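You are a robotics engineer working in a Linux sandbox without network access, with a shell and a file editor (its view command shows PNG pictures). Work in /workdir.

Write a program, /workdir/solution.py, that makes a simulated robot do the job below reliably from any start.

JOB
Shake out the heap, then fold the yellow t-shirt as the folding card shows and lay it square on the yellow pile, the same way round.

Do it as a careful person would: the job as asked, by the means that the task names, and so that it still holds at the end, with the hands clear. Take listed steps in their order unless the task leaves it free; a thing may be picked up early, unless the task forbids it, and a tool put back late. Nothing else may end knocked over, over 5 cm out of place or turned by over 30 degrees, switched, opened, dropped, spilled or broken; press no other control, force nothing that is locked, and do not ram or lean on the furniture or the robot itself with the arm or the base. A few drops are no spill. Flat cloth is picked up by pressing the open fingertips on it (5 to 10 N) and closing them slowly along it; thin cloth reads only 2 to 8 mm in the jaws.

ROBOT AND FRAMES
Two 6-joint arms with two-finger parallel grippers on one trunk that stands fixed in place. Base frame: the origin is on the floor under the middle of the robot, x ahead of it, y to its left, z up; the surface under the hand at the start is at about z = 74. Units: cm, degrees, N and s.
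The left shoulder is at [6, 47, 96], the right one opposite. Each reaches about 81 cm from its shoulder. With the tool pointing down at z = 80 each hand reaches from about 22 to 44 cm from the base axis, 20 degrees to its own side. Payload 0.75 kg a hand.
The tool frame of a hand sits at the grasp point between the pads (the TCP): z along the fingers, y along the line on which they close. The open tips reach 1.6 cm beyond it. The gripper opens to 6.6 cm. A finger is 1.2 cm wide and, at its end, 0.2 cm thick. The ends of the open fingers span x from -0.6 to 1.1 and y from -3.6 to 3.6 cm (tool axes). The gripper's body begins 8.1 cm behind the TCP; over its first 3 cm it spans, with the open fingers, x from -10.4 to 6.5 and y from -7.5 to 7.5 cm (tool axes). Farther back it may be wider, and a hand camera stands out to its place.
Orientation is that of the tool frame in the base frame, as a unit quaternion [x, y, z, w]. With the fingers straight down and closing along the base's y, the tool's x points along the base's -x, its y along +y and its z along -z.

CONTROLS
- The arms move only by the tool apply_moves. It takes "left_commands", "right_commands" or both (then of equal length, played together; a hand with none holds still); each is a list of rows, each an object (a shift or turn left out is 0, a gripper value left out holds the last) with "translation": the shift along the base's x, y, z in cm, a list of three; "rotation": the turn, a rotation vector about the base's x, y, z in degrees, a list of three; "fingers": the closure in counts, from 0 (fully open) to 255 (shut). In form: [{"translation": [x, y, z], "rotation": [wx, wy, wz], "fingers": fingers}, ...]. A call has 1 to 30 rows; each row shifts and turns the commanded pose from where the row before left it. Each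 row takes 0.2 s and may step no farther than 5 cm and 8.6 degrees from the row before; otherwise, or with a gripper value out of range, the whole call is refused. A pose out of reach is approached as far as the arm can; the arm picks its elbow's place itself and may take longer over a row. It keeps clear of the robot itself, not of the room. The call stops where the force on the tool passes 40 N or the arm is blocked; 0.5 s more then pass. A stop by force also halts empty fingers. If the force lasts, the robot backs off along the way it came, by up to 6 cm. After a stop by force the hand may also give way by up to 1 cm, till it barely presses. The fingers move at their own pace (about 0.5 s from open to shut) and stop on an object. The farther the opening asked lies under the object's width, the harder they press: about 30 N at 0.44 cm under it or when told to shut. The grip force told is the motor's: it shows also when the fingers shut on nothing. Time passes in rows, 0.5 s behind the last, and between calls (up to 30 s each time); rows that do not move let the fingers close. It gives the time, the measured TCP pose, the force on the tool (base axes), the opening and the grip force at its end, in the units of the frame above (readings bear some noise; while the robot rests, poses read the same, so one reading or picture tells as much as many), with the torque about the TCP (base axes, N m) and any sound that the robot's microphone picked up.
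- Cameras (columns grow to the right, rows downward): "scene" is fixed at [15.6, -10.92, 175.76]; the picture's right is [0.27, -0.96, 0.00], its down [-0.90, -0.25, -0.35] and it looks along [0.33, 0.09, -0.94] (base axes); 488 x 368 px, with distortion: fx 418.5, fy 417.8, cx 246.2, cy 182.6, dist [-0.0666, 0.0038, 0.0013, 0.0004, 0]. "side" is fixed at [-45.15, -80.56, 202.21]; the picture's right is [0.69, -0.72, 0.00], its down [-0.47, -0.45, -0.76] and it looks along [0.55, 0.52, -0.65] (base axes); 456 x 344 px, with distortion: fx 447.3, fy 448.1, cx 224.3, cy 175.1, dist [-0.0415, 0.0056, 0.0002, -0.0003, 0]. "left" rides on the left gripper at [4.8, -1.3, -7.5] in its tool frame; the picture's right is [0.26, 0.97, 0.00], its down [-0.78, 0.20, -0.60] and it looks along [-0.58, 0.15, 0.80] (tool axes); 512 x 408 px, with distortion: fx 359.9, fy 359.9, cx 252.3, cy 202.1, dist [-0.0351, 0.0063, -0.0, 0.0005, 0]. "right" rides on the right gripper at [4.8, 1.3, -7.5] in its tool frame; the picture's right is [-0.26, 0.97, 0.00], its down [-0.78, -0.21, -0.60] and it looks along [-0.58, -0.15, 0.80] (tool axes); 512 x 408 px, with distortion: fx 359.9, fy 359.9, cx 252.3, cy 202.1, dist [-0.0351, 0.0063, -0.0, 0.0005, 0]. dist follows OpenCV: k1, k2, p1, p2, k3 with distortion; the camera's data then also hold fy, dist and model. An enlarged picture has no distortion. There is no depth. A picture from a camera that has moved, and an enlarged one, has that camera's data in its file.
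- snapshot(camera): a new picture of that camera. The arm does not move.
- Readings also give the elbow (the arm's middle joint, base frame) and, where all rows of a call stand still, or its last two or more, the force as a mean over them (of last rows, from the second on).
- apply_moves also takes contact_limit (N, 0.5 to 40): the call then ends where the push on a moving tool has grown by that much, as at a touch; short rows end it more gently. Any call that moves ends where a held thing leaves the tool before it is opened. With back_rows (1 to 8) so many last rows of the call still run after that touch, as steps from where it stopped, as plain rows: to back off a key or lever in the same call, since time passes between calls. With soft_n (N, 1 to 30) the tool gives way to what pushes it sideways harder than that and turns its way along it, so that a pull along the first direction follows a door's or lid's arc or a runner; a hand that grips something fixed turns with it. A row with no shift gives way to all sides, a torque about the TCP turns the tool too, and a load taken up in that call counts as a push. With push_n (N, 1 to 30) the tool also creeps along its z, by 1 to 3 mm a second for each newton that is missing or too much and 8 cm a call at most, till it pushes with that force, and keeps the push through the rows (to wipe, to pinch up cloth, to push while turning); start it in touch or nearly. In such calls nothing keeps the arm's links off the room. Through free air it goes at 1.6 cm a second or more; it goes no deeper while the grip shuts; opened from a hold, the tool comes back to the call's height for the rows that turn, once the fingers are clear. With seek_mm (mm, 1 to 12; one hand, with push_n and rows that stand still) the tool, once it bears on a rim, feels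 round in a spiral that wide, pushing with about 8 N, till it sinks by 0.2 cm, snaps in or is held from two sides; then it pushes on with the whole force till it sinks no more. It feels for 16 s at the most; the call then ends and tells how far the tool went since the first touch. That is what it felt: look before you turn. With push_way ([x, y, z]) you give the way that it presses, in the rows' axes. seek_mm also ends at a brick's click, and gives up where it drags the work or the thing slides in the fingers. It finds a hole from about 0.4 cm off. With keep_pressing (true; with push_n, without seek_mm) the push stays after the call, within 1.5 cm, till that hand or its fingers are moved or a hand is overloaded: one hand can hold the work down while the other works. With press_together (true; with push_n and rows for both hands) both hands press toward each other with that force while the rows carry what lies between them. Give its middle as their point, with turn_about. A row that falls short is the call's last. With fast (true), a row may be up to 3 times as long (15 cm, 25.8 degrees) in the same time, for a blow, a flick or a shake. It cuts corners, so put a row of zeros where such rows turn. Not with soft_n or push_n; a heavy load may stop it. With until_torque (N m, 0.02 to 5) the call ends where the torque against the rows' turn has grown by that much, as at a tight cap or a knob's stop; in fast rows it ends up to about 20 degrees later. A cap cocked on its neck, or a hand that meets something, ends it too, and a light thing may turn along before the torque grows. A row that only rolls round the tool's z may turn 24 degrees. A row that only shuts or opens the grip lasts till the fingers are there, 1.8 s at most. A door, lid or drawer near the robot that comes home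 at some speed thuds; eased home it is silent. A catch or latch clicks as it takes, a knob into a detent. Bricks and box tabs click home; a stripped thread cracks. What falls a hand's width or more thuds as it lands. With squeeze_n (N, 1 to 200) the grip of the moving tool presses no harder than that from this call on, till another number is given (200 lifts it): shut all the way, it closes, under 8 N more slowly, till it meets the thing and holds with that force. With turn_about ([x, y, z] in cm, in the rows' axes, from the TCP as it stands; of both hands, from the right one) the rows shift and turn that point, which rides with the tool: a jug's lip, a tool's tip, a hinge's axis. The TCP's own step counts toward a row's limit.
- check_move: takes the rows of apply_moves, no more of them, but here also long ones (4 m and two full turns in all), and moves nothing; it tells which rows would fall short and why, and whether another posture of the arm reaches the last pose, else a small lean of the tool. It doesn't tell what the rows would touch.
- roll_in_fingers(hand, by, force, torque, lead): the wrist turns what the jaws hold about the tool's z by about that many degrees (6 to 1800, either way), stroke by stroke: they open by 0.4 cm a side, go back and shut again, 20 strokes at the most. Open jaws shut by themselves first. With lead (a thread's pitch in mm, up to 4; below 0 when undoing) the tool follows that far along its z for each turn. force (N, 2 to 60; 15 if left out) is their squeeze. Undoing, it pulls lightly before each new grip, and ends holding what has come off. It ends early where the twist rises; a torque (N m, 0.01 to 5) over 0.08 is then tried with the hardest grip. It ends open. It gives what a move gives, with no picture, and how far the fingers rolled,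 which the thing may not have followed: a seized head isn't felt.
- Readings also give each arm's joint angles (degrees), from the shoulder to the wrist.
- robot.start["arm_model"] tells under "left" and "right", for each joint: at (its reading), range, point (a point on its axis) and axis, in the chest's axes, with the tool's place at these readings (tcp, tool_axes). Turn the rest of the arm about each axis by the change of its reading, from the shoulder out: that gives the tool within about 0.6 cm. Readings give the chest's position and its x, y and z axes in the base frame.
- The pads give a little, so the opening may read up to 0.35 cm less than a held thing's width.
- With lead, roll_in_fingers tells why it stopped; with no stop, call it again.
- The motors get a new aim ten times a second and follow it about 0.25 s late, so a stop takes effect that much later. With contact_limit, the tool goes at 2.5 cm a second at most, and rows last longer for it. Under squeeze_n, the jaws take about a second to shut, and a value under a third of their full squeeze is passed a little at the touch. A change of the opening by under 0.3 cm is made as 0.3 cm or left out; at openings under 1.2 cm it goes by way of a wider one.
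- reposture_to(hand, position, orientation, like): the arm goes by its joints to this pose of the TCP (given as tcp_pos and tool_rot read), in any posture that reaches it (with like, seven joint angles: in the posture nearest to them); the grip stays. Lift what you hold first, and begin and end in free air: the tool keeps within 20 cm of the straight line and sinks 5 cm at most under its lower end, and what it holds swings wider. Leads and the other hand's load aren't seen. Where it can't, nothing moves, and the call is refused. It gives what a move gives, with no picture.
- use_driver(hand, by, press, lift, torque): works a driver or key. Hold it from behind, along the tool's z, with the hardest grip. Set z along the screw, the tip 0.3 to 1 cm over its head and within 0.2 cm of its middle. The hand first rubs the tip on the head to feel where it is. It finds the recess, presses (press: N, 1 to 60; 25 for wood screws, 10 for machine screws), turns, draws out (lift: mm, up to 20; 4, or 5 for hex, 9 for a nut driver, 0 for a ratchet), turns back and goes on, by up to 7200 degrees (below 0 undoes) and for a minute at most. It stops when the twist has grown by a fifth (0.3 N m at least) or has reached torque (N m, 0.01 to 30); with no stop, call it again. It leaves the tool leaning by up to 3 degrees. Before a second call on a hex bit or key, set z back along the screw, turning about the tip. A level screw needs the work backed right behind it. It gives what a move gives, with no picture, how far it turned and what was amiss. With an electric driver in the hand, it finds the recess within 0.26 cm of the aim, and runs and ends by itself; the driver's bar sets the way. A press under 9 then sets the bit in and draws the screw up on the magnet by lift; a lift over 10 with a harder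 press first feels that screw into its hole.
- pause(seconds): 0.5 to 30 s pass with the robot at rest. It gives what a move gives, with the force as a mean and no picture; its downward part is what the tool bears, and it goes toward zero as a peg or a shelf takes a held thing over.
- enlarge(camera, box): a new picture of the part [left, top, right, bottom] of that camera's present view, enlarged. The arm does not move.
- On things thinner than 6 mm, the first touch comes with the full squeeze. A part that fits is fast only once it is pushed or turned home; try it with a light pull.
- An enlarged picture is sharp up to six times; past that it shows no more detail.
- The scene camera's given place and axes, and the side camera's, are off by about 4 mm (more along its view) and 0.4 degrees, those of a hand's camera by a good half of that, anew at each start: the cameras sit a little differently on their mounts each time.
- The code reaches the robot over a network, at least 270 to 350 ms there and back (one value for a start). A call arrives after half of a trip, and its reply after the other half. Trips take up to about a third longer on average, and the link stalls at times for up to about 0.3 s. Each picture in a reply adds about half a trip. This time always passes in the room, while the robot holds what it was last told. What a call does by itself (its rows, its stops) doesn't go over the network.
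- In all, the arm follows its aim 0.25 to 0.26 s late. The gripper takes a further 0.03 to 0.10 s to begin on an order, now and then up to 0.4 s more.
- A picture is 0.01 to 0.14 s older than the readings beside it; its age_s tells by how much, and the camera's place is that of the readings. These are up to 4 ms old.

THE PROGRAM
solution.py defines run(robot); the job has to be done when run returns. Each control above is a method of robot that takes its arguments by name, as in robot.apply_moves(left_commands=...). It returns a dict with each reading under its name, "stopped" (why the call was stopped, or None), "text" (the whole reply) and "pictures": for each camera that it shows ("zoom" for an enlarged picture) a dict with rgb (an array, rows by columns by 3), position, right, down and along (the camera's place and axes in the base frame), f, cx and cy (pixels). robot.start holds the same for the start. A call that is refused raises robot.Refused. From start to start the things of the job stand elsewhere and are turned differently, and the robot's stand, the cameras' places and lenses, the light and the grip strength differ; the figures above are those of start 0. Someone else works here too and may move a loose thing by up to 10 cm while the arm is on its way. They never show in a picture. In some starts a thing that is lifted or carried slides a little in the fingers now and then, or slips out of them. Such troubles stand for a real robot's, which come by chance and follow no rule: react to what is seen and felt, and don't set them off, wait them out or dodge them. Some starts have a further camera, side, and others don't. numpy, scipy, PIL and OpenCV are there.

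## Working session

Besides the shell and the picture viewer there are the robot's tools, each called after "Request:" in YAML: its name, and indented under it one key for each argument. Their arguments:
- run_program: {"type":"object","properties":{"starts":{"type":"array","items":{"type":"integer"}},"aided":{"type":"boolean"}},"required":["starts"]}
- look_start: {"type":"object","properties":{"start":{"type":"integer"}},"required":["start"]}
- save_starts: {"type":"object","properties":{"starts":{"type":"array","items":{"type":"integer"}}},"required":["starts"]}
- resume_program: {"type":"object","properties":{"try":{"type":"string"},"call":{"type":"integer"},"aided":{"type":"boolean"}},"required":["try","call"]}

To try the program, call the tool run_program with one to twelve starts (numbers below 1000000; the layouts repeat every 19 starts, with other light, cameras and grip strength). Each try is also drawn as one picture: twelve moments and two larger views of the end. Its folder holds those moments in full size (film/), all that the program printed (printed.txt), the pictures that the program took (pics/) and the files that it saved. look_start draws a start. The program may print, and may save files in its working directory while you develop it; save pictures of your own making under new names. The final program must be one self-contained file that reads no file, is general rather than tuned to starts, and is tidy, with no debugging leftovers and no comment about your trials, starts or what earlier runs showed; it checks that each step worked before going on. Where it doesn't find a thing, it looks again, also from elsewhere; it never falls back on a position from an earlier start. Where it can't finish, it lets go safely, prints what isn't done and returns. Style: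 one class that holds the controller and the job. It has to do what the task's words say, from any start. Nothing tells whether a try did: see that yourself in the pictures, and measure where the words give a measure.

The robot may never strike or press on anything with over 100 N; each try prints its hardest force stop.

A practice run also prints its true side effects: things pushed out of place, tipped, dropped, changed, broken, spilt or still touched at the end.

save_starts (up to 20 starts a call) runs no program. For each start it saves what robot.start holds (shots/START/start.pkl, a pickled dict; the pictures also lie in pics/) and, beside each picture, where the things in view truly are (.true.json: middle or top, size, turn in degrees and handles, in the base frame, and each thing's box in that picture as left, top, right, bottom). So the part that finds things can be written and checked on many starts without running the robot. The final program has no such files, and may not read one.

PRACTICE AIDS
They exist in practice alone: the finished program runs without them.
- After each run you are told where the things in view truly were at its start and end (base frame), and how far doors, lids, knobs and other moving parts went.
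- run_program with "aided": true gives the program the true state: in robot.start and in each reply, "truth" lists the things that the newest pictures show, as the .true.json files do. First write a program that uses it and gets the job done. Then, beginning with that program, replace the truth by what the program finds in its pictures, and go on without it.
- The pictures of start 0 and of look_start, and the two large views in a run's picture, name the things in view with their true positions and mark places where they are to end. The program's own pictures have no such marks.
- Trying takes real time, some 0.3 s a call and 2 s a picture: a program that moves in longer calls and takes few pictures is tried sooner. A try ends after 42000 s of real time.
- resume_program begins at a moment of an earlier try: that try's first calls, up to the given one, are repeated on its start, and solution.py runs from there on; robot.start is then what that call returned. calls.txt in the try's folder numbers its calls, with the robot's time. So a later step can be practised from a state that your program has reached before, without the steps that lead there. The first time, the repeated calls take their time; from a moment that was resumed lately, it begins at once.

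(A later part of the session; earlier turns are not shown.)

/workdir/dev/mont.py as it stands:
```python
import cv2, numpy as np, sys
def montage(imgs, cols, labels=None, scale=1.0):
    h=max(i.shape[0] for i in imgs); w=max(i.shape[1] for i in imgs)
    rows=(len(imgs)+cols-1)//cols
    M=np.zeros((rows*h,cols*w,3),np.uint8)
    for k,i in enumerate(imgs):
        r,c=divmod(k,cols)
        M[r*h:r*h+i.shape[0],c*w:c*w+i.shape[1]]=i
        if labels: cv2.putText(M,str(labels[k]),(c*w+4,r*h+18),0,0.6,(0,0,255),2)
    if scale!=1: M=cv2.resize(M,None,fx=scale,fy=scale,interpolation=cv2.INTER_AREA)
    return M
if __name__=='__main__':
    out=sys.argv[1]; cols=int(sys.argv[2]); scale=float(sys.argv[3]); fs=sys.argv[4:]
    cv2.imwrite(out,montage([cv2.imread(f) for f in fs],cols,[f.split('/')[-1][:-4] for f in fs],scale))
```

```bash
cd /workdir; sed -n 421,900p src/b_job.py; cat dev/v3.py; cat dev/wrap.py
```

```text
        def both(x, z, slack=0):
            return {'left': self.carrying('left', (x, y, z)), 'right': self.carrying('right', (x, y - gap + slack, z))}

        start = min(max(62, self.edge + 36), self.far_limit(y - gap + 10, y + 5) - 4)
        self.move({**self.raised(['left'], 6), 'speed': 3}, both(44, 100), both(46, 124), speed=8)
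        self.shake(*HANDS)
        self.move(both(start, 109), both(self.edge + 6, 90), both(self.edge + 5.5, TABLE + 3, 2))
        self.let_go('right')
        self.find_shirt()

    def stretched(self, left, right, gap):
        """Poses at two points, with the right one shifted along y so that they are gap apart."""
        left, right = within_reach('left', np.r_[left, 0, 0, 0])[:3], np.array(right, float)
        right[1] = left[1] - np.sqrt(max(gap ** 2 - (right - left)[0] ** 2 - (right - left)[2] ** 2, 400))
        return {'left': self.carrying('left', left), 'right': self.carrying('right', right)}

    def choose_frame(self):
        """Decide where the flat shirt is to lie: between the things on the table, with its collar to the right.

        Returns the y along which the left hand carries the hem, and the x up to which the table is free there.
        """
        hem = max(min(self.right_limit + 53, self.pile_side() - 4), self.right_limit + 49, min(self.pile_side() - 6, 6))
        far = self.far_limit(hem - 16, hem + 2)
        self.frame = np.array([max(self.edge + 12.3, np.clip(far - 22, 35.5, 38.5)), hem + HEM_CORNER[1], -90.0])
        return hem - 2, far

    def spread_out(self):
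        """Shake the shirt by a sleeve and a hem corner, and unroll it on the table toward the robot."""
        (y, far), way = self.choose_frame(), heading(175)
        ends = place([(-12.5, -33), (-22, 0)], self.frame)

        def stage(rest, lift=0, back=0):
            hanging = np.maximum(rest + (ends - ends[1]) @ way, 0)[:, None]
            left, right = np.hstack([ends - way * (hanging + 6 * min(rest / 22, 1) - back), TABLE + 1.7 + hanging + lift])
            left[0] = min(left[0], 61, far - 3)
            return self.stretched(left, right + max(ROBOT_FRONT + 1.5 - right[0], 0) * np.array([1, 0, 1.5]), 32)

        high = stage(49, 13, 24)
        high['left'] = self.carrying('left', high['left'][:3], twist=high['left'][5] - 110)
        self.move({**self.raised(HANDS, 5), 'speed': 3}, high, speed=7)
        self.shake(*HANDS)
        self.move(stage(49, 5), {'rows': 2}, speed=4)
        self.follow([stage(rest) for rest in np.linspace(49, 0, 25)], speed=4)
        self.let_go(*HANDS)
        self.find_shirt()

    # ------------------------------------------------------------ measuring the shirt in its frame

    def own_cloth(self):
        return local(GRID[self.shirt], self.frame)

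    def far_corners(self):
        """The far corner of the hem and the tip of the far sleeve."""
        own = self.own_cloth()
        expect(own[:, 1].min() < -20, 'the shirt does not lie open')
        return furthest(own[own[:, 1] < -15], (1, -1)), furthest(own, (1, 0.1))

    def side_at(self, side, low, high):
        """Where the cloth ends on one side of the middle line, between two places along it."""
        own = self.own_cloth()
        return side * np.median([(side * own[abs(own[:, 1] - v) < 0.3, 0]).max(initial=0)
                                 for v in np.linspace(low, high, 9)])

    def middle_at(self, low, high):
        return (self.side_at(1, low, high) + self.side_at(-1, low, high)) / 2

    def end_at(self, end, u):
        """Where the cloth ends toward its collar (1) or its hem (-1), so far beside the middle line."""
        own = self.own_cloth()
        return end * (end * own[abs(own[:, 0] - u) < 0.5, 1]).max(initial=0)

    def ends(self):
        places = np.linspace(-7, 7, 15)
        return np.median([self.end_at(-1, u) for u in places]), np.percentile([self.end_at(1, u) for u in places], 85)

    def side_line(self, side):
        """How far from the middle line a folded side runs at the hem and at the sleeve, and how ragged it is."""
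        u, v = local(self.rim, self.frame).T
        beside = (side * u > 6) & (v > -31) & (v < 6)
        expect(np.ptp(np.r_[v[beside], -12]) > 10, 'a side of the shirt is not to be seen')
        slope, at_sleeve = siegelslopes(side * u[beside], v[beside])
        ragged = np.percentile(abs(side * u[beside] - at_sleeve - slope * v[beside]), 95)
        return np.array([at_sleeve - 33 * slope, at_sleeve]), ragged

    # ------------------------------------------------------------ folding

    def print_shows(self):
        return (self.view.purple & shrink(self.shirt, 2)).sum() > 0.6 * PIXELS ** 2

    def lay_face_down(self):
        """Turn the shirt over until it lies flat and face down. Its near side folds in as it comes down."""
        face_up = self.print_shows()
        for _ in range(self.FLIPS + face_up):
            self.turn_over()
            face_up = not face_up or self.print_shows()
            if self.lies_ready() and not face_up:
                return
        raise RuntimeError('the shirt did not come to lie flat')

    def far_side_spots(self):
        """Points of the rim beside the far corner of the hem, and on the far shoulder."""
        (corner, tip), own = self.far_corners(), local(GRID[border(self.shirt)], self.frame)
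        ring = own[abs(norm(own - corner) - 1.6) < 0.2]
        sleeve = self.rim[norm(local(self.rim, self.frame) - tip) < 19]
        expect(len(ring) and len(sleeve) > 50 and self.shirt.sum() > 750 * PIXELS ** 2, 'the shirt does not lie open')
        frame, misfit = register(sleeve, traced(OUTLINE), np.r_[place(tip - SLEEVE_TIP, self.frame), self.frame[2]])
        shoulder = self.rim[norm(self.rim - place(MID_SHOULDER, frame)).argmin()]
        hem = place(furthest(ring, (-1, -1)), self.frame)
        expect(norm(tip - SLEEVE_TIP) < 14 and abs(frame[2] - self.frame[2]) < 30 and np.median(misfit) < 1.2
               and 39 < norm(hem - shoulder) < 50, 'the shirt does not lie open')
        return np.array([hem, shoulder])

    def far_side_grips(self, deeper):
        spots = self.far_side_spots()
        along = unit(spots[0] - spots[1])
        ways = unit(normals(self.shirt, spots) + (along, -along))
        return {hand: self.edge_grips(hand, spot - (inside + deeper) * way, bearing(way), inside + 1.55 + deeper, 5)
                for hand, spot, way, inside in zip(HANDS, spots, ways, (2.4, 2.0))}

    FLIPS, SPARE, OUT = 4, 7, 2.3

    def turn_over(self):
        """Lift the far side by its hem and its shoulder, shake the shirt and trail it, taut, toward the robot.

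        The side by which it is held, with its sleeve, is folded in at the end.
        """
        self.take(self.far_side_grips)
        (y, far), gap = self.choose_frame(), np.clip(41.6, self.gap() - 0.3, self.gap() + 4)
        side, lengths = self.frame[0] + HEM_CORNER[0] + self.OUT, HEM_CORNER[0] + np.array([15.2, 11.7])
        spare = np.clip(min(67, far - 2) - side, 0, self.SPARE)

        def stage(share, over=0):
            heights = lengths + share * (3.5 - lengths)
            x = side + spare * (1 - share) - trailing(lengths, heights) + (0, 1.2 * min(over, 9))
            return self.stretched(*np.column_stack([x, (y, y), TABLE + 1.7 + heights + over]), gap)

        self.move({**self.raised(HANDS, 5), 'speed': 3}, self.stretched((50, y, 129), (50, 0, 125.5), gap), speed=7)
        self.shake(*HANDS)
        self.move(stage(0, 13), {'rows': 2}, speed=6)
        self.follow([stage(0, 9)] + [stage(share) for share in np.linspace(0, 1, 16) ** 1.6], speed=4)
        self.find_shirt()
        self.fit_frame(2)
        inward = np.clip((-3.1, -6.8) - local([self.aim[hand] for hand in HANDS], self.frame)[:, 0], -2.5, 14)
        ends = self.stretched(*(at(self.aim[hand][:2] + (x, 0), TABLE + 1.7) for hand, x in zip(HANDS, inward)), gap)
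        self.move({hand: arc(self.aim[hand], ends[hand], 1.8) for hand in HANDS}, speed=3)
        self.note('down')
        self.smooth_and_let_go(*HANDS)
        self.find_shirt()

    def fit_frame(self, beyond):
        """Fit the frame to the outline beyond a line along the shirt. Returns whether that is a flat shirt's."""
        frame = self.frame
        for _ in range(2):
            u, v = local(self.rim, frame).T
            expect((u > beyond).sum() > 100, 'the shirt does not lie open')
            frame, _ = register(self.rim[(u > beyond) & ((u < 15) | (v < -10))], traced(OUTLINE), frame)
        own = local(self.rim, frame)
        misfit = cKDTree(traced(OUTLINE)).query(own[own[:, 0] > beyond])[0]
        corners = sample(depth_in(self.shirt), place([HEM_CORNER, SLEEVE_TIP], frame))
        self.misfit = np.r_[np.percentile(misfit, [50, 80, 92, 100]), corners], frame
        if np.median(misfit) > 0.8 or abs(frame[2] - self.frame[2]) > 10:
            return False
        self.frame = frame
        return np.percentile(misfit, 92) < self.MISFIT and corners.min() > -2.2

    def lies_ready(self):
        """Whether the shirt lies flat and with its near side in."""
        if not self.fit_frame(-6):
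            return False
        line, ragged = self.side_line(-1)
        return (abs(line - FOLDED_HALF[0]) < (2.3, 1.7)).all() and ragged < 1.5

    MISFIT = 1.45

    def far_corner_grips(self, deeper):
        """Pinches that close across the shirt, at the far corner of the hem and at the tip of the far sleeve."""
        corner, tip = self.far_corners()
        side = self.side_at(1, corner[1] + 1, corner[1] + 2)
        spot = side - 2.4 - deeper, self.end_at(-1, side - 1.5) + 1.8 + deeper / 2
        grips = {hand: [grip for grip in self.corner_grips(hand, place(point, self.frame), deeper / 2)
                        if abs(wrap(grip.pose[5] - self.frame[2], 180)) < 36] for hand, point in zip(HANDS, (corner, tip))}
        if not deeper:
            grips['left'] = list(self.edge_grips('left', place(spot, self.frame), self.frame[2] + 90, 3.9, 4)) or grips['left']
        return grips

    def folded_over(self, hand, line, slack, z, lean):
        """A hand's pose mirrored in a line along the shirt, and leaning further as the cloth turns over."""
        pose, across = self.aim[hand], axes(self.frame[2])[0]
        u, v = local(self.where(hand), self.frame)
        return self.carrying(hand, at(place((2 * line - u + slack, v), self.frame), TABLE + z),
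                             pose[3:5] + (lean - 2 * pose[3:5] @ across) * across,
                             pose[5] - 2 * wrap(pose[5] - self.frame[2], 180))

    def fold_far_side(self):
        """Fold the far side and its sleeve in; the hands stop short and go the rest by what the camera sees."""
        lines = np.clip(2 * FOLDED_HALF[0] - self.side_line(-1)[0], 8.5, 12)
        self.take(self.far_corner_grips)
        self.move({'left': arc(self.aim['left'], self.folded_over('left', lines[0], 1.8, 2.5, 25), 4),
                   'right': arc(self.aim['right'], self.folded_over('right', lines[1], 3.5, 4.5, 41), 7)}, speed=3)
        self.find_shirt()
        further = np.clip((2.2, 2.7) * (self.side_line(1)[0] - lines), -1, (4.5, 7))[:, None] * axes(self.frame[2])[0]
        self.move({hand: self.aim[hand] - np.r_[shift, 0, 0, 0, 0] for hand, shift in zip(HANDS, further)}, speed=2)
        self.let_go(*HANDS)
        self.find_shirt()
        line, ragged = self.side_line(1)
        expect(abs(line - lines).max() < 2 and ragged < 1.5, 'the far side did not fold along its line')

    HEMBITE = 2.6, 4.2

    def hem_grips(self, deeper):
        """Pinches that sweep up all layers of the hem, near the strip's two sides."""
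        places = [self.side_at(side, -33, -28) - 2.1 * side for side in (1, -1)]
        return {hand: self.edge_grips(hand, place((u, self.end_at(-1, u) + self.HEMBITE[0] + deeper), self.frame),
                                      self.frame[2] + 180, self.HEMBITE[1] + deeper, 7, (-20, 60)) for hand, u in zip(HANDS, places)}

    def fold_hem(self):
        """Draw the strip by its hem to where both hands reach its collar, and fold the hem up to that."""
        self.take(self.hem_grips, force=8, thickness=0.8, least=0.27)
        rim = self.rim[local(self.rim, self.frame)[:, 1] > -4]
        collar_end = local(rim, self.frame), normals(self.shirt, rim) @ axes(self.frame[2]).T
        middle, hem_middle = self.middle_at(-2, 7), self.middle_at(-33, -28)
        shoulders = (self.end_at(1, middle - 8.6) + self.end_at(1, middle + 8.6)) / 2
        places = {hand: local(self.aim[hand], self.frame)[0] for hand in HANDS}
        needed = (max(39.3, self.edge + 11.3), -11.5) - place((middle, shoulders), self.frame)
        height = self.draw_strip(needed)
        self.frame = match(self.view, *collar_end, self.frame + np.r_[needed, 0])

        def carried(hand, short, z, turned):
            point, twist = place((places[hand] - hem_middle + middle, shoulders - self.SHORT - self.HEMBITE[0] + 2.6 - short), self.frame), self.aim[hand][5]
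            return self.carrying(hand, at(point, TABLE + z), (0, -10) if hand == 'left' else (5, 30),
                                 twist - 2 * turned * wrap(twist + 90 - self.frame[2], 180))

        path = resampled([(20, min(height, 19), 0.4), (14, 17, 0.5), (8, 13, 0.7), (3, 8, 0.9), (0, 4, 1)], np.linspace(0, 1, 9))
        self.follow([kept_apart({hand: carried(hand, *stage) for hand in HANDS}) for stage in path], speed=3)
        self.let_go(*HANDS)
        self.find_shirt()
        fold, collar = self.ends()
        width = self.side_at(1, fold + 3, collar - 4) - self.side_at(-1, fold + 3, collar - 4)
        expect(abs(np.array([width, collar - fold]) - (20.2, 25.7)).max() < 2.3, 'the hem did not fold to the right size')

    def draw_strip(self, needed):
        """Raise the hem and carry it along so that the collar end slides as needed. Returns the hem's height."""
        out = 1.4 * needed[0]
        x, y = self.aim['right'][:2] + (out, 0) - SHOULDER['right'][:2]
        along = min(np.sqrt(74.5 ** 2 - x ** 2) - y, needed[1] - 3)
        height = np.clip(14 + (needed[1] - along - 3) / 0.85, 14, 23)
        self.follow([{hand: self.aim[hand] + np.r_[share * np.array([out, along, height]), 0, 0, 0] for hand in HANDS}
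                     for share in ((0.5, 0.2, 0.4), (1, 1, 1))], speed=3)
        self.find_shirt()
        return height

    # ------------------------------------------------------------ stacking

    def pusher(self, way, length, turn, overhang):
        """The hand and the poses that push the pile by a side, or None.

        overhang is how far the fingers' face may lean over the pile.
        """
        side = round(wrap(way - self.pile[2]) / 90) % 2
        lever = -130 * np.radians(turn) / length
        if abs(lever) > FOLDED_HALF[side] - 4.5:
            return None
        spots = []
        for share, gap in ((0, 2.4), (0, 0.6), (0.33, 0.6), (0.67, 0.6), (1, 0.6), (1, 3)):
            middle, now = after_push(self.pile, way, share * length, share * turn)[:2], way + share * turn
< truncated lines 267-344 >
... poses over a frame that lies on the packet's fold and faces as its collar first did.

        As the packet comes to hang, they draw its top edge straight; with pitch they tip that edge over.
        """
        poses, across, turned = {}, axes(frame[2])[0], frame[2] - packet.frame[2]
        for (hand, grip), inward in zip(packet.grips.items(), (1, -1)):
            lean = grip[3:5] @ axes(packet.frame[2]).T @ axes(frame[2])
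            ridge = heading(grip[5] + turned) * np.sign(inward * heading(grip[5] + turned) @ across)
            slant = abs(wrap(grip[5] + 90 - packet.frame[2], 180)) + lean @ ridge
            lying = np.r_[place((local(grip, packet.frame)[0], v), frame), z, lean, grip[5] + turned]
            tip = place((-inward * (packet.half_width + self.WIDER), v), frame)
            twist = max(frame[2] + 90 + inward * pitch, outward(hand, tip) - 165)
            poses[hand] = lying + hung * (np.r_[tip, z, inward * slant * across, twist] - lying)
        return kept_apart(poses)

    def levelled(self, poses):
        """Poses that make up for the arms' sag, but not for the pull of the cloth between the hands."""
        return {hand: pose + self.lag(hand) * (1, 0, 1, 0, 0, 0) for hand, pose in poses.items()}

    def stack(self):
        """Lift the packet by its collar end, swing it round, and lay it down backward on the pile."""
        packet = self.take_collar_end()
        hang, first = packet.hang, packet.frame
        last = np.r_[place((-0.25, self.LAND - packet.length / 2), self.pile), first[2] + wrap(self.pile[2] + 272 - first[2]) - 90]
        high, lifted = PILE_TOP + hang + 4, np.r_[place((0, hang / 2), first), first[2]]
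        rising = [(hang - 1, TABLE + 6, 0), (0.7 * hang, TABLE + 0.75 * hang, 0.15), (hang / 2, TABLE + hang + 2, 0.3),
                  (hang / 2, high, 0.3)]
        self.follow([self.holding(packet, first, *stage) for stage in rising]
                    + [self.holding(packet, lifted + share * (last - lifted), 0, high, 0.3 + 0.7 * share)
                       for share in np.linspace(0.1, 1, 10)], speed=3.5)
        self.note('hang')
        path = resampled([(0, hang + 1.5), (0.5, hang - 0.5), (0.5 * hang, 0.75 * hang), (0.8 * hang, 0.45 * hang),
                          (hang + self.ONWARD, 4)], np.linspace(0, 1, 9))
        laying = [self.holding(packet, last, -v, PILE_TOP + z, 1, pitch) for (v, z), pitch in zip(path, np.linspace(0, 50, 9))]
        self.follow([self.levelled(self.holding(packet, last, 0, high + 1, 1)), self.holding(packet, last, 0, high - 1.5, 1)],
                    speed=2)
        for stages in (laying[:1], laying[1:5], laying[5:]):
            self.follow([self.levelled(poses) for poses in stages], speed=3)
        self.note('laid')
        self.let_go(*HANDS)
        self.pile_top = PILE_TOP + 2.5

    def note(self, tag):
        pass

    def return_pile(self):
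        """Push the pile back the way it came. Returns whether it is in its place."""
        places = self.pile_was[::-1]
        for goal in places:
            if pile_distance(places[-1], self.pile) > 3.6:
                self.slide_pile(partial(pile_distance, goal), 2.2 if goal is places[-1] else 3.5, 0)
        self.pile_was = []
        return not places or pile_distance(places[-1], self.pile) < 4.5

    # ------------------------------------------------------------ the job

    def give_up_grip(self):
        """Lay down whatever is held, and take the hands away."""
        with suppress(RuntimeError):
            if self.held:
                self.lay_aside()
        self.let_go(*HANDS)

    def run(self):
        self.survey()
        for _ in range(4):
            try:
                self.shake_out()
                self.lay_face_down()
                self.fold_far_side()
                self.make_room()
                self.fold_hem()
                self.fetch_pile()
                self.stack()
                self.return_pile()
                return
            except RuntimeError as trouble:
                print(f'Starting again: {trouble}.')
                self.give_up_grip()
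                self.return_pile()

WALL = 6600
SOFT = ('did not fold',)
STARTS = [19, 29, 33, 34, 37, 23, 30, 25, 26, 31, 24, 21]
def variant(start):
    i = STARTS.index(start) if start in STARTS else 0
    return dict(HEMBITE=[(2.6, 4.2), (3.1, 5.0)][i % 2], SHORT=[4.7, 4.1][i // 2 % 2])
def pat(d):
    for u in (8, -8):
        p = place((u, -9.8), d.pile); hand = 'left'
        pose = within_reach(hand, np.r_[p, PILE_TOP + 6, 0, 0, d.pile[2]])
        d.move({hand: pose + 8 * RISE, 'opening': 2.5, 'speed': 10}, {}, {hand: pose})
        d.press(6, {hand: d.aim[hand] + d.lag(hand) - 1.5 * RISE}, {'rows': 7})
        d.move(d.raised([hand], 10))
    d.park('left'); pile_closeup('pat')(d)
def main(d):
    for attempt in range(3):
        try:
            if not attempt: d.survey()
            d.shake_out(); d.lay_face_down(); d.fold_far_side(); d.make_room(); d.fold_hem(); d.fetch_pile(); d.stack(); pat(d); d.return_pile()
            break
        except RuntimeError as e:
            say('!! AGAIN', e)
            if time.time() - d.t0 > 4300: return d.look()
            d.give_up_grip()
    pile_closeup('end')(d)


# ================================================================ development only
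import re, copy, os, time, pickle, traceback, functools
class TimeUp(Exception): pass
LOG = open('log.txt', 'w', buffering=1)
def say(*a): print(*a, file=LOG)
CLEAR = 'mock' in os.getcwd()
_expect = expect
def expect(condition, complaint):
    if not condition: say('!! EXPECT', complaint)
    if not (SOFT and any(w in complaint for w in SOFT)): _expect(condition, complaint)
def r1(v): return np.round(np.asarray(v, float), 1).tolist()

class Dev(ShirtFolder):
    def __init__(self, robot):
        self.t0, self.n, self.nv, self.phase, self.T, self.looks = time.time(), 0, 0, 'start', None, []
        self.states, self.memo = {}, {}
        self.cams = {c: dict({k: v for k, v in p.items() if k != 'rgb'}, shape=p['rgb'].shape) for c, p in robot.start['pictures'].items() if c in ('scene', 'side')}
        robot.start['pictures'].setdefault('scene', dict(position=[15, -11, 176]))
        super().__init__(robot)
    def call(self, control, **kw):
        if time.time() - self.t0 > WALL: raise TimeUp()
        r = super().call(control, **kw); self.n += 1
        if control not in ('snapshot', 'enlarge') and self.phase != 'calibrate':
            n = len(kw.get('left_commands') or kw.get('right_commands') or [])
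            say(f"[{self.n}] {self.phase} {n}r{' push' if 'push_n' in kw else ''} wall {time.time()-self.t0:.0f} t {r['time_s']}", r['stopped'] or '', ' | '.join(l for l in r['text'].splitlines() if l.strip() and not re.match(r'(time_s|left_|right_|chest)', l))[:300] if not r['stopped'] else '')
            if CLEAR and len(self.held) == 2: say('      clear', round(clearance(*(bulk(h, self.reading(h)) for h in HANDS)), 1))
            for h in HANDS:
                if h + '_commands' in kw:
                    say('    ', h[0], r1(self.where(h)), 'err', r1((self.reading(h) - self.sent[h])[:3]), 'F', r[h + '_contact_force'], 'w', r[h + '_gripper_width'], 'q', np.round(r[h + '_joint angles']).astype(int).tolist())
        for t in r.get('truth') or []:
            if t['name'] == 'yellow t-shirt': self.T = t
        if r.get('truth'): self.truth = r['truth']
        self.keep()
        return r
    KEEP = ('errors', 'aim', 'sent', 'held', 'edge', 'right_limit', 'frame', 'pile', 'pile_was', 'pile_top', 'cams', 'T', 'memo')
    def keep(self):
        self.states[self.n] = copy.deepcopy({k: getattr(self, k, None) for k in self.KEEP})
        if self.free is not None: self.states['free'] = np.packbits(self.free)
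        pickle.dump(self.states, open('states.pkl', 'wb'))
    def load(self, folder, n):
        all_ = pickle.load(open(f'/workdir/runs/{folder}/states.pkl', 'rb'))
        self.__dict__.update(all_[n]); self.n = n; self.free = np.unpackbits(all_['free']).reshape(GRID_SHAPE) > 0
        if CLEAR:
            for h in HANDS:
                R = orientation(self.sent[h]); self.robot.r[h + '_tcp_pos'] = (self.sent[h][:3] - FINGERTIP * R.apply(UP)).tolist(); self.robot.r[h + '_tool_rot'] = R.as_quat().tolist()
            self.state = self.robot.r
        self.scene = dict(self.cams['scene'], rgb=np.zeros(self.cams['scene']['shape'], np.uint8))
    def hand_pic(self, tag, hand):
        cv2.imwrite(f'z_{tag}_{hand}.png', self.snapshot(hand)['rgb'][:, :, ::-1])
    def look(self):
        super().look()
        self.nv += 1; self.lookname = f'v{self.nv:02d}_{self.phase}'
        if self.T: say('  look', self.lookname, self.n, 'T', self.T['own_corners'], 'neck', self.T['neck'], 'open', self.T['lies_open'], 'top', self.T['top_z'], 'pile', None if self.pile is None else r1(self.pile))
        else: say('  look', self.lookname, self.n, 'pile', None if self.pile is None else r1(self.pile))
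        self.looks.append(dict(name=self.lookname, call=self.n, T=self.T, truth=getattr(self, 'truth', None), rim=self.rim.astype(np.float32), frame=None if self.frame is None else self.frame.copy(), pile=self.pile, held={h: self.where(h) for h in self.held}, grips=[],
                               pic={k: v for k, v in self.scene.items() if k != 'rgb'}))
        cv2.imwrite(self.lookname + '.png', self.scene['rgb'][:, :, ::-1])
        self.dump(); self.keep()
    def dump(self): pickle.dump(self.looks, open('looks.pkl', 'wb'))
    flips, MINFLIPS = 0, 0
    def choose_frame(self):
        r = super().choose_frame(); say('  plan', r1(self.frame), r1(r)); return r
    def spread_out(self): self.flips = 0; super().spread_out()
    def lies_ready(self):
        self.flips += 1
        ok = super().lies_ready(); self.looks[-1]['frame'] = self.misfit[1].copy(); self.dump()
        say('  ready', ok, 'flip', self.flips, 'area', int(self.shirt.sum() / 25), 'purple', r1((self.view.purple & shrink(self.shirt, 2)).sum() / 25), 'misfit', r1(self.misfit[0]), r1(self.misfit[1]), 'truth', r1(local(self.T['own_corners'], self.misfit[1])) if self.T else '')
        return ok and (self.flips >= self.MINFLIPS or time.time() - self.t0 > 3700)
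    def side_line(self, side):
        e = super().side_line(side); say('  line', side, r1(e[0]), r1(e[1]), {h: r1(local(self.where(h), self.frame)) for h in self.held}); return e
    def ends(self):
        e = super().ends(); say('  ends', r1(e), 'sides', r1([self.side_at(s, e[0] + 3, e[1] - 4) for s in (-1, 1)])); return e
    def note(self, tag):
        p = np.mean([self.where(h)[:3] for h in self.held], 0)
        if tag == 'down': say('  down gap', r1(self.gap()), {h: r1(local(self.where(h), self.frame)) for h in HANDS}, 'frame', r1(self.frame), 'misfit', r1(self.misfit[0]))
        elif tag == 'hung': self.closeup(f'hung{self.n}', p[:2], 32, p[2] - 20, ('side',)); self.look(); say('  hung', {h: r1(self.where(h)[:3]) for h in HANDS}, self.T and self.T['own_corners'])
        else:
            say('  at', tag, {h: r1(np.r_[local(self.where(h), self.pile), self.where(h)[2]]) for h in HANDS}, [self.width(h) for h in HANDS])
            self.closeup(f'{tag}{self.n}', p[:2] if tag == 'hang' else self.pile, 22, p[2] - 10 if tag == 'hang' else PILE_TOP, ('scene', 'side'))
    def draw_strip(self, needed):
        h = super().draw_strip(needed); say('  needed', r1(needed), 'height', r1(h)); return h
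    def pinch(self, grips, *a):
        say('  pinch', {h: r1(g.pose) for h, g in grips.items()}, [r1(g.opening) for g in grips.values()]); self.looks[-1]['grips'] += [(g.pose + g.opening / 2 * g.sweep, g.opening) for g in grips.values()]; self.dump()
        super().pinch(grips, *a)
        say('  widths', [self.width(h) for h in grips], {h: r1(self.where(h)[:2] - g.pose[:2]) for h, g in grips.items()}, 'gap', r1(self.gap()))
    def calibrate(self):
        super().calibrate(); say('  errors', r1(np.degrees(self.errors[:10])), r1(self.errors[10:13]), r1(np.degrees(self.errors[13:])), 'edge', self.edge, 'right', self.right_limit)
    def pusher(self, *a):
        p = super().pusher(*a)
        if p: say('  push', r1(a), p[0], r1(p[1][0]))
        return p
    def closeup(self, tag, centre, half=20, z=TABLE, cams=('scene',)):
        for cam in cams:
            if cam not in self.cams: continue
            ref = self.cams[cam]
            uv = project(ref, [at(np.asarray(centre)[:2] + (i * half, j * half), z) for i, j in ((1, 0), (-1, 0), (0, 1), (0, -1))]); H, W = ref['shape'][:2]
            lo = np.clip(uv.min(0), 0, [W - 8, H - 8]); hi = np.clip(uv.max(0), lo + 8, [W, H])
            p = self.call('enlarge', camera=cam, box=[int(lo[0]), int(lo[1]), int(hi[0]), int(hi[1])])['pictures']['zoom']
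            cv2.imwrite(f'z_{tag}_{cam}.png', p['rgb'][:, :, ::-1]); pickle.dump({k: v for k, v in p.items() if k != 'rgb'}, open(f'z_{tag}_{cam}.pkl', 'wb'))

def phase(name):
    inner = getattr(Dev, name)
    @functools.wraps(inner)
    def wrapped(self, *a, **k):
        outer, self.phase = self.phase, name
        say('==', name, 'call', self.n, 'wall', round(time.time() - self.t0), 't', self.state['time_s'])
        try:
            result = inner(self, *a, **k)
            if name in AFTER: AFTER[name](self)
            return result
        finally: self.phase = outer
    setattr(Dev, name, wrapped)
def shirt_closeup(tag, half): return lambda s: s.closeup(f'{tag}{s.n}', GRID[s.shirt].mean(0), half, cams=('scene',))
def pile_closeup(tag): return lambda s: (s.closeup(f'{tag}{s.n}', s.pile, 20, PILE_TOP, ('scene', 'side')), s.look(), say('  TRUTH', [{k: t[k] for k in t if k != 'box'} for t in getattr(s, 'truth', None) or [] if 'yellow' in t['name']]))
AFTER = {'lay_face_down': shirt_closeup('near', 28), 'fold_far_side': shirt_closeup('far', 28), 'fold_hem': shirt_closeup('hem', 20), 'stack': pile_closeup('stack')}
_find_sleeve = find_sleeve
def find_sleeve(shirt):
    t = time.process_time(); s = _find_sleeve(shirt); say('  sleeve', s and (r1(s.tip), s.side, s.collar), round(time.process_time() - t, 2)); return s
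_match = match
def match(view, outline, ways, guess):
    f = _match(view, outline, ways, guess); say('  match', r1(guess), '->', r1(f)); return f
for _n in ('survey', 'calibrate', 'take_loose_corner', 'hang_and_trail', 'hang_and_drape', 'spread_out', 'turn_over', 'lay_face_down', 'fold_far_side', 'make_room', 'fold_hem', 'fetch_pile', 'stack', 'return_pile', 'give_up_grip'):
    phase(_n)

def run(robot):
    start = int(os.getcwd().split('start')[-1]) if 'start' in os.getcwd() else 0
    d = Dev(robot); var = variant(start); d.__dict__.update(var); say('variant', var)
    try: main(d)
    except TimeUp: say('!! TIME UP')
    except RuntimeError as e: say('!! FAILED', e)
    except Exception: say('!! ' + traceback.format_exc())
    say('== end', 'call', d.n, 'wall', round(time.time() - d.t0), 't', d.state['time_s'])
```

```bash
cd /workdir; sed -n 683,768p src/b_job.py
```

```text
            return None
        spots = []
        for share, gap in ((0, 2.4), (0, 0.6), (0.33, 0.6), (0.67, 0.6), (1, 0.6), (1, 3)):
            middle, now = after_push(self.pile, way, share * length, share * turn)[:2], way + share * turn
            spots.append(np.r_[middle - (FOLDED_HALF[1 - side] + gap) * heading(now) + lever * heading(now + 90), now])
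        if spots[0][0] < ROBOT_FRONT + 3 or heading(way)[0] < -0.7 and spots[0][0] + 4 > self.far_limit(spots[0][1] - 5, spots[0][1] + 5):
            return None
        for tilt in range(-12, overhang + 1, 4):
            for hand, (facing, lean) in product(HANDS, ((180, tilt), (0, 30 - tilt))):
                turns = [wrap(now + facing - outward(hand, (x, y))) for x, y, now in spots]
                poses = [np.r_[x, y, TABLE + 1.1, lean * heading(now + facing), outward(hand, (x, y)) + turned]
                         for (x, y, now), turned in zip(spots, turns)]
                if max(np.abs(turns)) < 160 and all(arm_can(hand, pose[:3], pose[None, 3:5], 58.0)[0] and off_deck(pose) > 0.5
                                                    for pose in poses):
                    return hand, poses
        return None

    def slide_pile(self, shortfall, enough, overhang=24, keep_left_of=-np.inf):
        """Push the pile until the shortfall of its frame is small enough. Returns whether it is."""
        for _ in range(6):
            if shortfall(self.pile) <= enough:
                return True
            options = []
            for push in product(self.pile[2] + np.arange(0, 360, 90), np.arange(2, 26, 1.5), np.arange(-36, 37, 4)):
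                end = after_push(self.pile, *push)
                low = end[:2] - half_spans(end)
                if low[0] > max(self.edge - 2.5, 24.6) and low[1] > keep_left_of and shortfall(end) < shortfall(self.pile) - 0.5:
                    options.append((shortfall(end) + 0.04 * push[1] + 0.06 * abs(push[2]), push))
            plans = ((push, self.pusher(*push, overhang)) for _, push in sorted(options))
            push, plan = next((item for item in plans if item[1]), (None, None))
            if plan is None:
                break
            hand, poses = plan
            self.pile_was.append(self.pile)
            self.move({hand: poses[0] + 14 * RISE, 'opening': FULL_OPENING, 'speed': 10}, {}, {hand: poses[0] + RISE})
            sag = self.lag(hand) * RISE
            self.move({hand: poses[0] + sag}, {hand: [pose + sag for pose in poses[1:-1]], 'speed': 1.3},
                      {hand: poses[-1] + sag})
            self.park(hand)
            self.pile = after_push(self.pile, *push)
            self.look()
        return shortfall(self.pile) <= enough

    def make_room(self):
        """Push the pile aside if it lies where the hem is to be folded."""
        self.slide_pile(lambda pile: max(13.5 - pile[1] + half_spans(pile)[1], 0), 1.5)

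    def fetch_pile(self):
        """Push the pile to where the right hand, too, can lay its corner of the shirt on it."""
        def shortfall(pile):
            beyond = norm(place((-9.2, 6.7), pile) - SHOULDER['right'][:2]) - 72.5
            return max(beyond, 0) + 0.1 * max(abs(wrap(pile[2] - 8)) - 11, 0)

        self.slide_pile(shortfall, 1.2, keep_left_of=GRID[self.shirt][:, 1].max() + 0.7)
        expect(shortfall(self.pile) < 4, 'the pile is out of reach of the right hand')

    def collar_grips(self, deeper):
        """Pinches that sweep up all layers of the packet at the two corners beside the collar."""
        fold, collar = self.ends()
        middle = self.middle_at(fold + 3, collar - 6)
        shoulders = (self.end_at(1, middle - 8) + self.end_at(1, middle + 8)) / 2
        grips = {}
        for hand, side, outer, tilt in zip(HANDS, (-1, 1), (-38, 45), (11, 8)):
            u = self.side_at(side, collar - 9, collar - 3) - 3.25 * side
            sweep = partial(self.edge_grips, hand, place((u, shoulders - self.BITE - deeper), self.frame), self.frame[2] + outer, 6.4)
            grips[hand] = list(sweep(tilt, (-12, 12), 66)) or sweep(tilt / 2, (-24, 24), 80)
        return grips

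    def take_collar_end(self):
        """Take the packet by its collar end. Returns what it is like."""
        self.take(self.collar_grips, force=10, thickness=2, least=0.45)
        fold, collar = self.ends()
        near, far = (self.side_at(side, collar - 9, collar - 3) for side in (-1, 1))
        frame = np.r_[place((self.middle_at(fold + 3, collar - 6), fold), self.frame), self.frame[2]]
        held = {hand: np.r_[self.where(hand)[:3], self.aim[hand][3:]] for hand in HANDS}
        return SimpleNamespace(frame=frame, grips=held, length=collar - fold, half_width=(far - near) / 2,
                               hang=np.mean([local(grip, frame)[1] for grip in held.values()]))

    WIDER, LAND, ONWARD, SHORT, BITE = -0.8, -0.5, 0.0, 4.7, 4.8

    def holding(self, packet, frame, v, z, hung, pitch=0.0):
        """The hands' poses over a frame that lies on the packet's fold and faces as its collar first did.

        As the packet comes to hang, they draw its top edge straight; with pitch they tip that edge over.
        """
        poses, across, turned = {}, axes(frame[2])[0], frame[2] - packet.frame[2]
```

```bash
cd /workdir; PX=3.2 COLS=8 python dev/rev.py 041 'drape|trail' 23 25 26 24 31 30; cat dev/rev.py; cat tmp/flips.py
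```

```text
68
"""Review helpers: python dev/rev.py RUN pattern [starts...] -> tmp/a.png"""
import sys,pickle,glob,os,re; sys.path.insert(0,'/workdir/dev')
from mont import montage
exec(open('/workdir/src/a_base.py').read())
def looks(run,k): return pickle.load(open(f'/workdir/runs/{run}_start{k}/looks.pkl','rb'))
def starts(run): return sorted(int(p.split('start')[-1]) for p in glob.glob(f'/workdir/runs/{run}_start*'))
def pic(run,k,L): return dict(L['pic'],rgb=cv2.imread(f"/workdir/runs/{run}_start{k}/{L['name']}.png")[:,:,::-1].copy())
def zpic(path): return dict(pickle.load(open(path[:-4]+'.pkl','rb')),rgb=cv2.imread(path)[:,:,::-1].copy())
def ortho(p,box,px=5,z=TABLE+.4):
    x1,x0,y1,y0=box; X,Y=np.meshgrid(np.arange(x1,x0,-1/px),np.arange(y1,y0,-1/px),indexing='ij')
    uv=project(p,np.dstack([X,Y,np.full(X.shape,z)])).astype(np.float32)
    return cv2.remap(p['rgb'],uv[...,0],uv[...,1],cv2.INTER_CUBIC)[:,:,::-1].copy(),lambda q:np.round((np.array([y1,x1])-np.asarray(q,float)[...,1::-1])*px).astype(np.int32)
def draw(run,k,L,box=(75,15,25,-55),px=4,rim=True,outline=True):
    o,c=ortho(pic(run,k,L),box,px)
    if rim:
        for q in c(L['rim'])[::2]:
            if 0<=q[0]<o.shape[1] and 0<=q[1]<o.shape[0]: o[q[1],q[0]]=(255,0,0)
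    if outline and L['frame'] is not None and re.search('lay_face|fold|turn_over',L['name']):
        lo=-10.1 if re.search('fold|turn',L['name']) else -99; hi=10.1 if re.search('far|hem',L['name']) else 99
        cv2.polylines(o,[c(place(np.clip(OUTLINE,(lo,-99),(hi,99)),L['frame']))],True,(0,255,0),1)
    if L['T']:
        for p,col in zip(L['T']['own_corners'],[(0,160,0),(0,90,0),(255,255,0),(0,120,255)]): cv2.circle(o,tuple(c(p).tolist()),4,col,1)
    for g,op in L['grips']: cv2.line(o,*(tuple(c(g[:2]+s*op/2*heading(g[5]+90)).tolist()) for s in(1,-1)),(0,0,255),2)
    for g in L['held'].values(): cv2.drawMarker(o,tuple(c(g).tolist()),(255,255,255),cv2.MARKER_CROSS,8)
    return o
if __name__=='__main__':
    run,pat=sys.argv[1:3]; ks=[int(a) for a in sys.argv[3:]] or starts(run); ims=[];lab=[]
    for k in ks:
        for L in looks(run,k):
            if re.search(pat,L['name']): ims.append(draw(run,k,L,px=float(os.environ.get('PX',4)))); lab.append(f"{k} {L['name'][:3]} {L['name'][4:][-9:]}")
    cv2.imwrite('/workdir/tmp/a.png',montage(ims,int(os.environ.get('COLS',6)),lab,1)); print(len(ims))
import sys; sys.path.insert(0,'/workdir/dev')
from rev import *
ims=[];lab=[]; run=sys.argv[1]; n=int(sys.argv[2])
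for k in map(int,sys.argv[3:]):
    Ls=[L for L in looks(run,k) if re.search('spread|turn_over',L['name']) and not L['held']][:n]
    for L in Ls: ims.append(draw(run,k,L,box=(70,17,18,-50),px=float(os.environ.get('PX',3.7)),rim=False,outline=False)); lab.append(f"{k} {L['name'][:5]}")
    while len(ims)%n: ims.append(ims[-1]*0); lab.append('')
cv2.imwrite('/workdir/tmp/a.png',montage(ims,n,lab,1))
```

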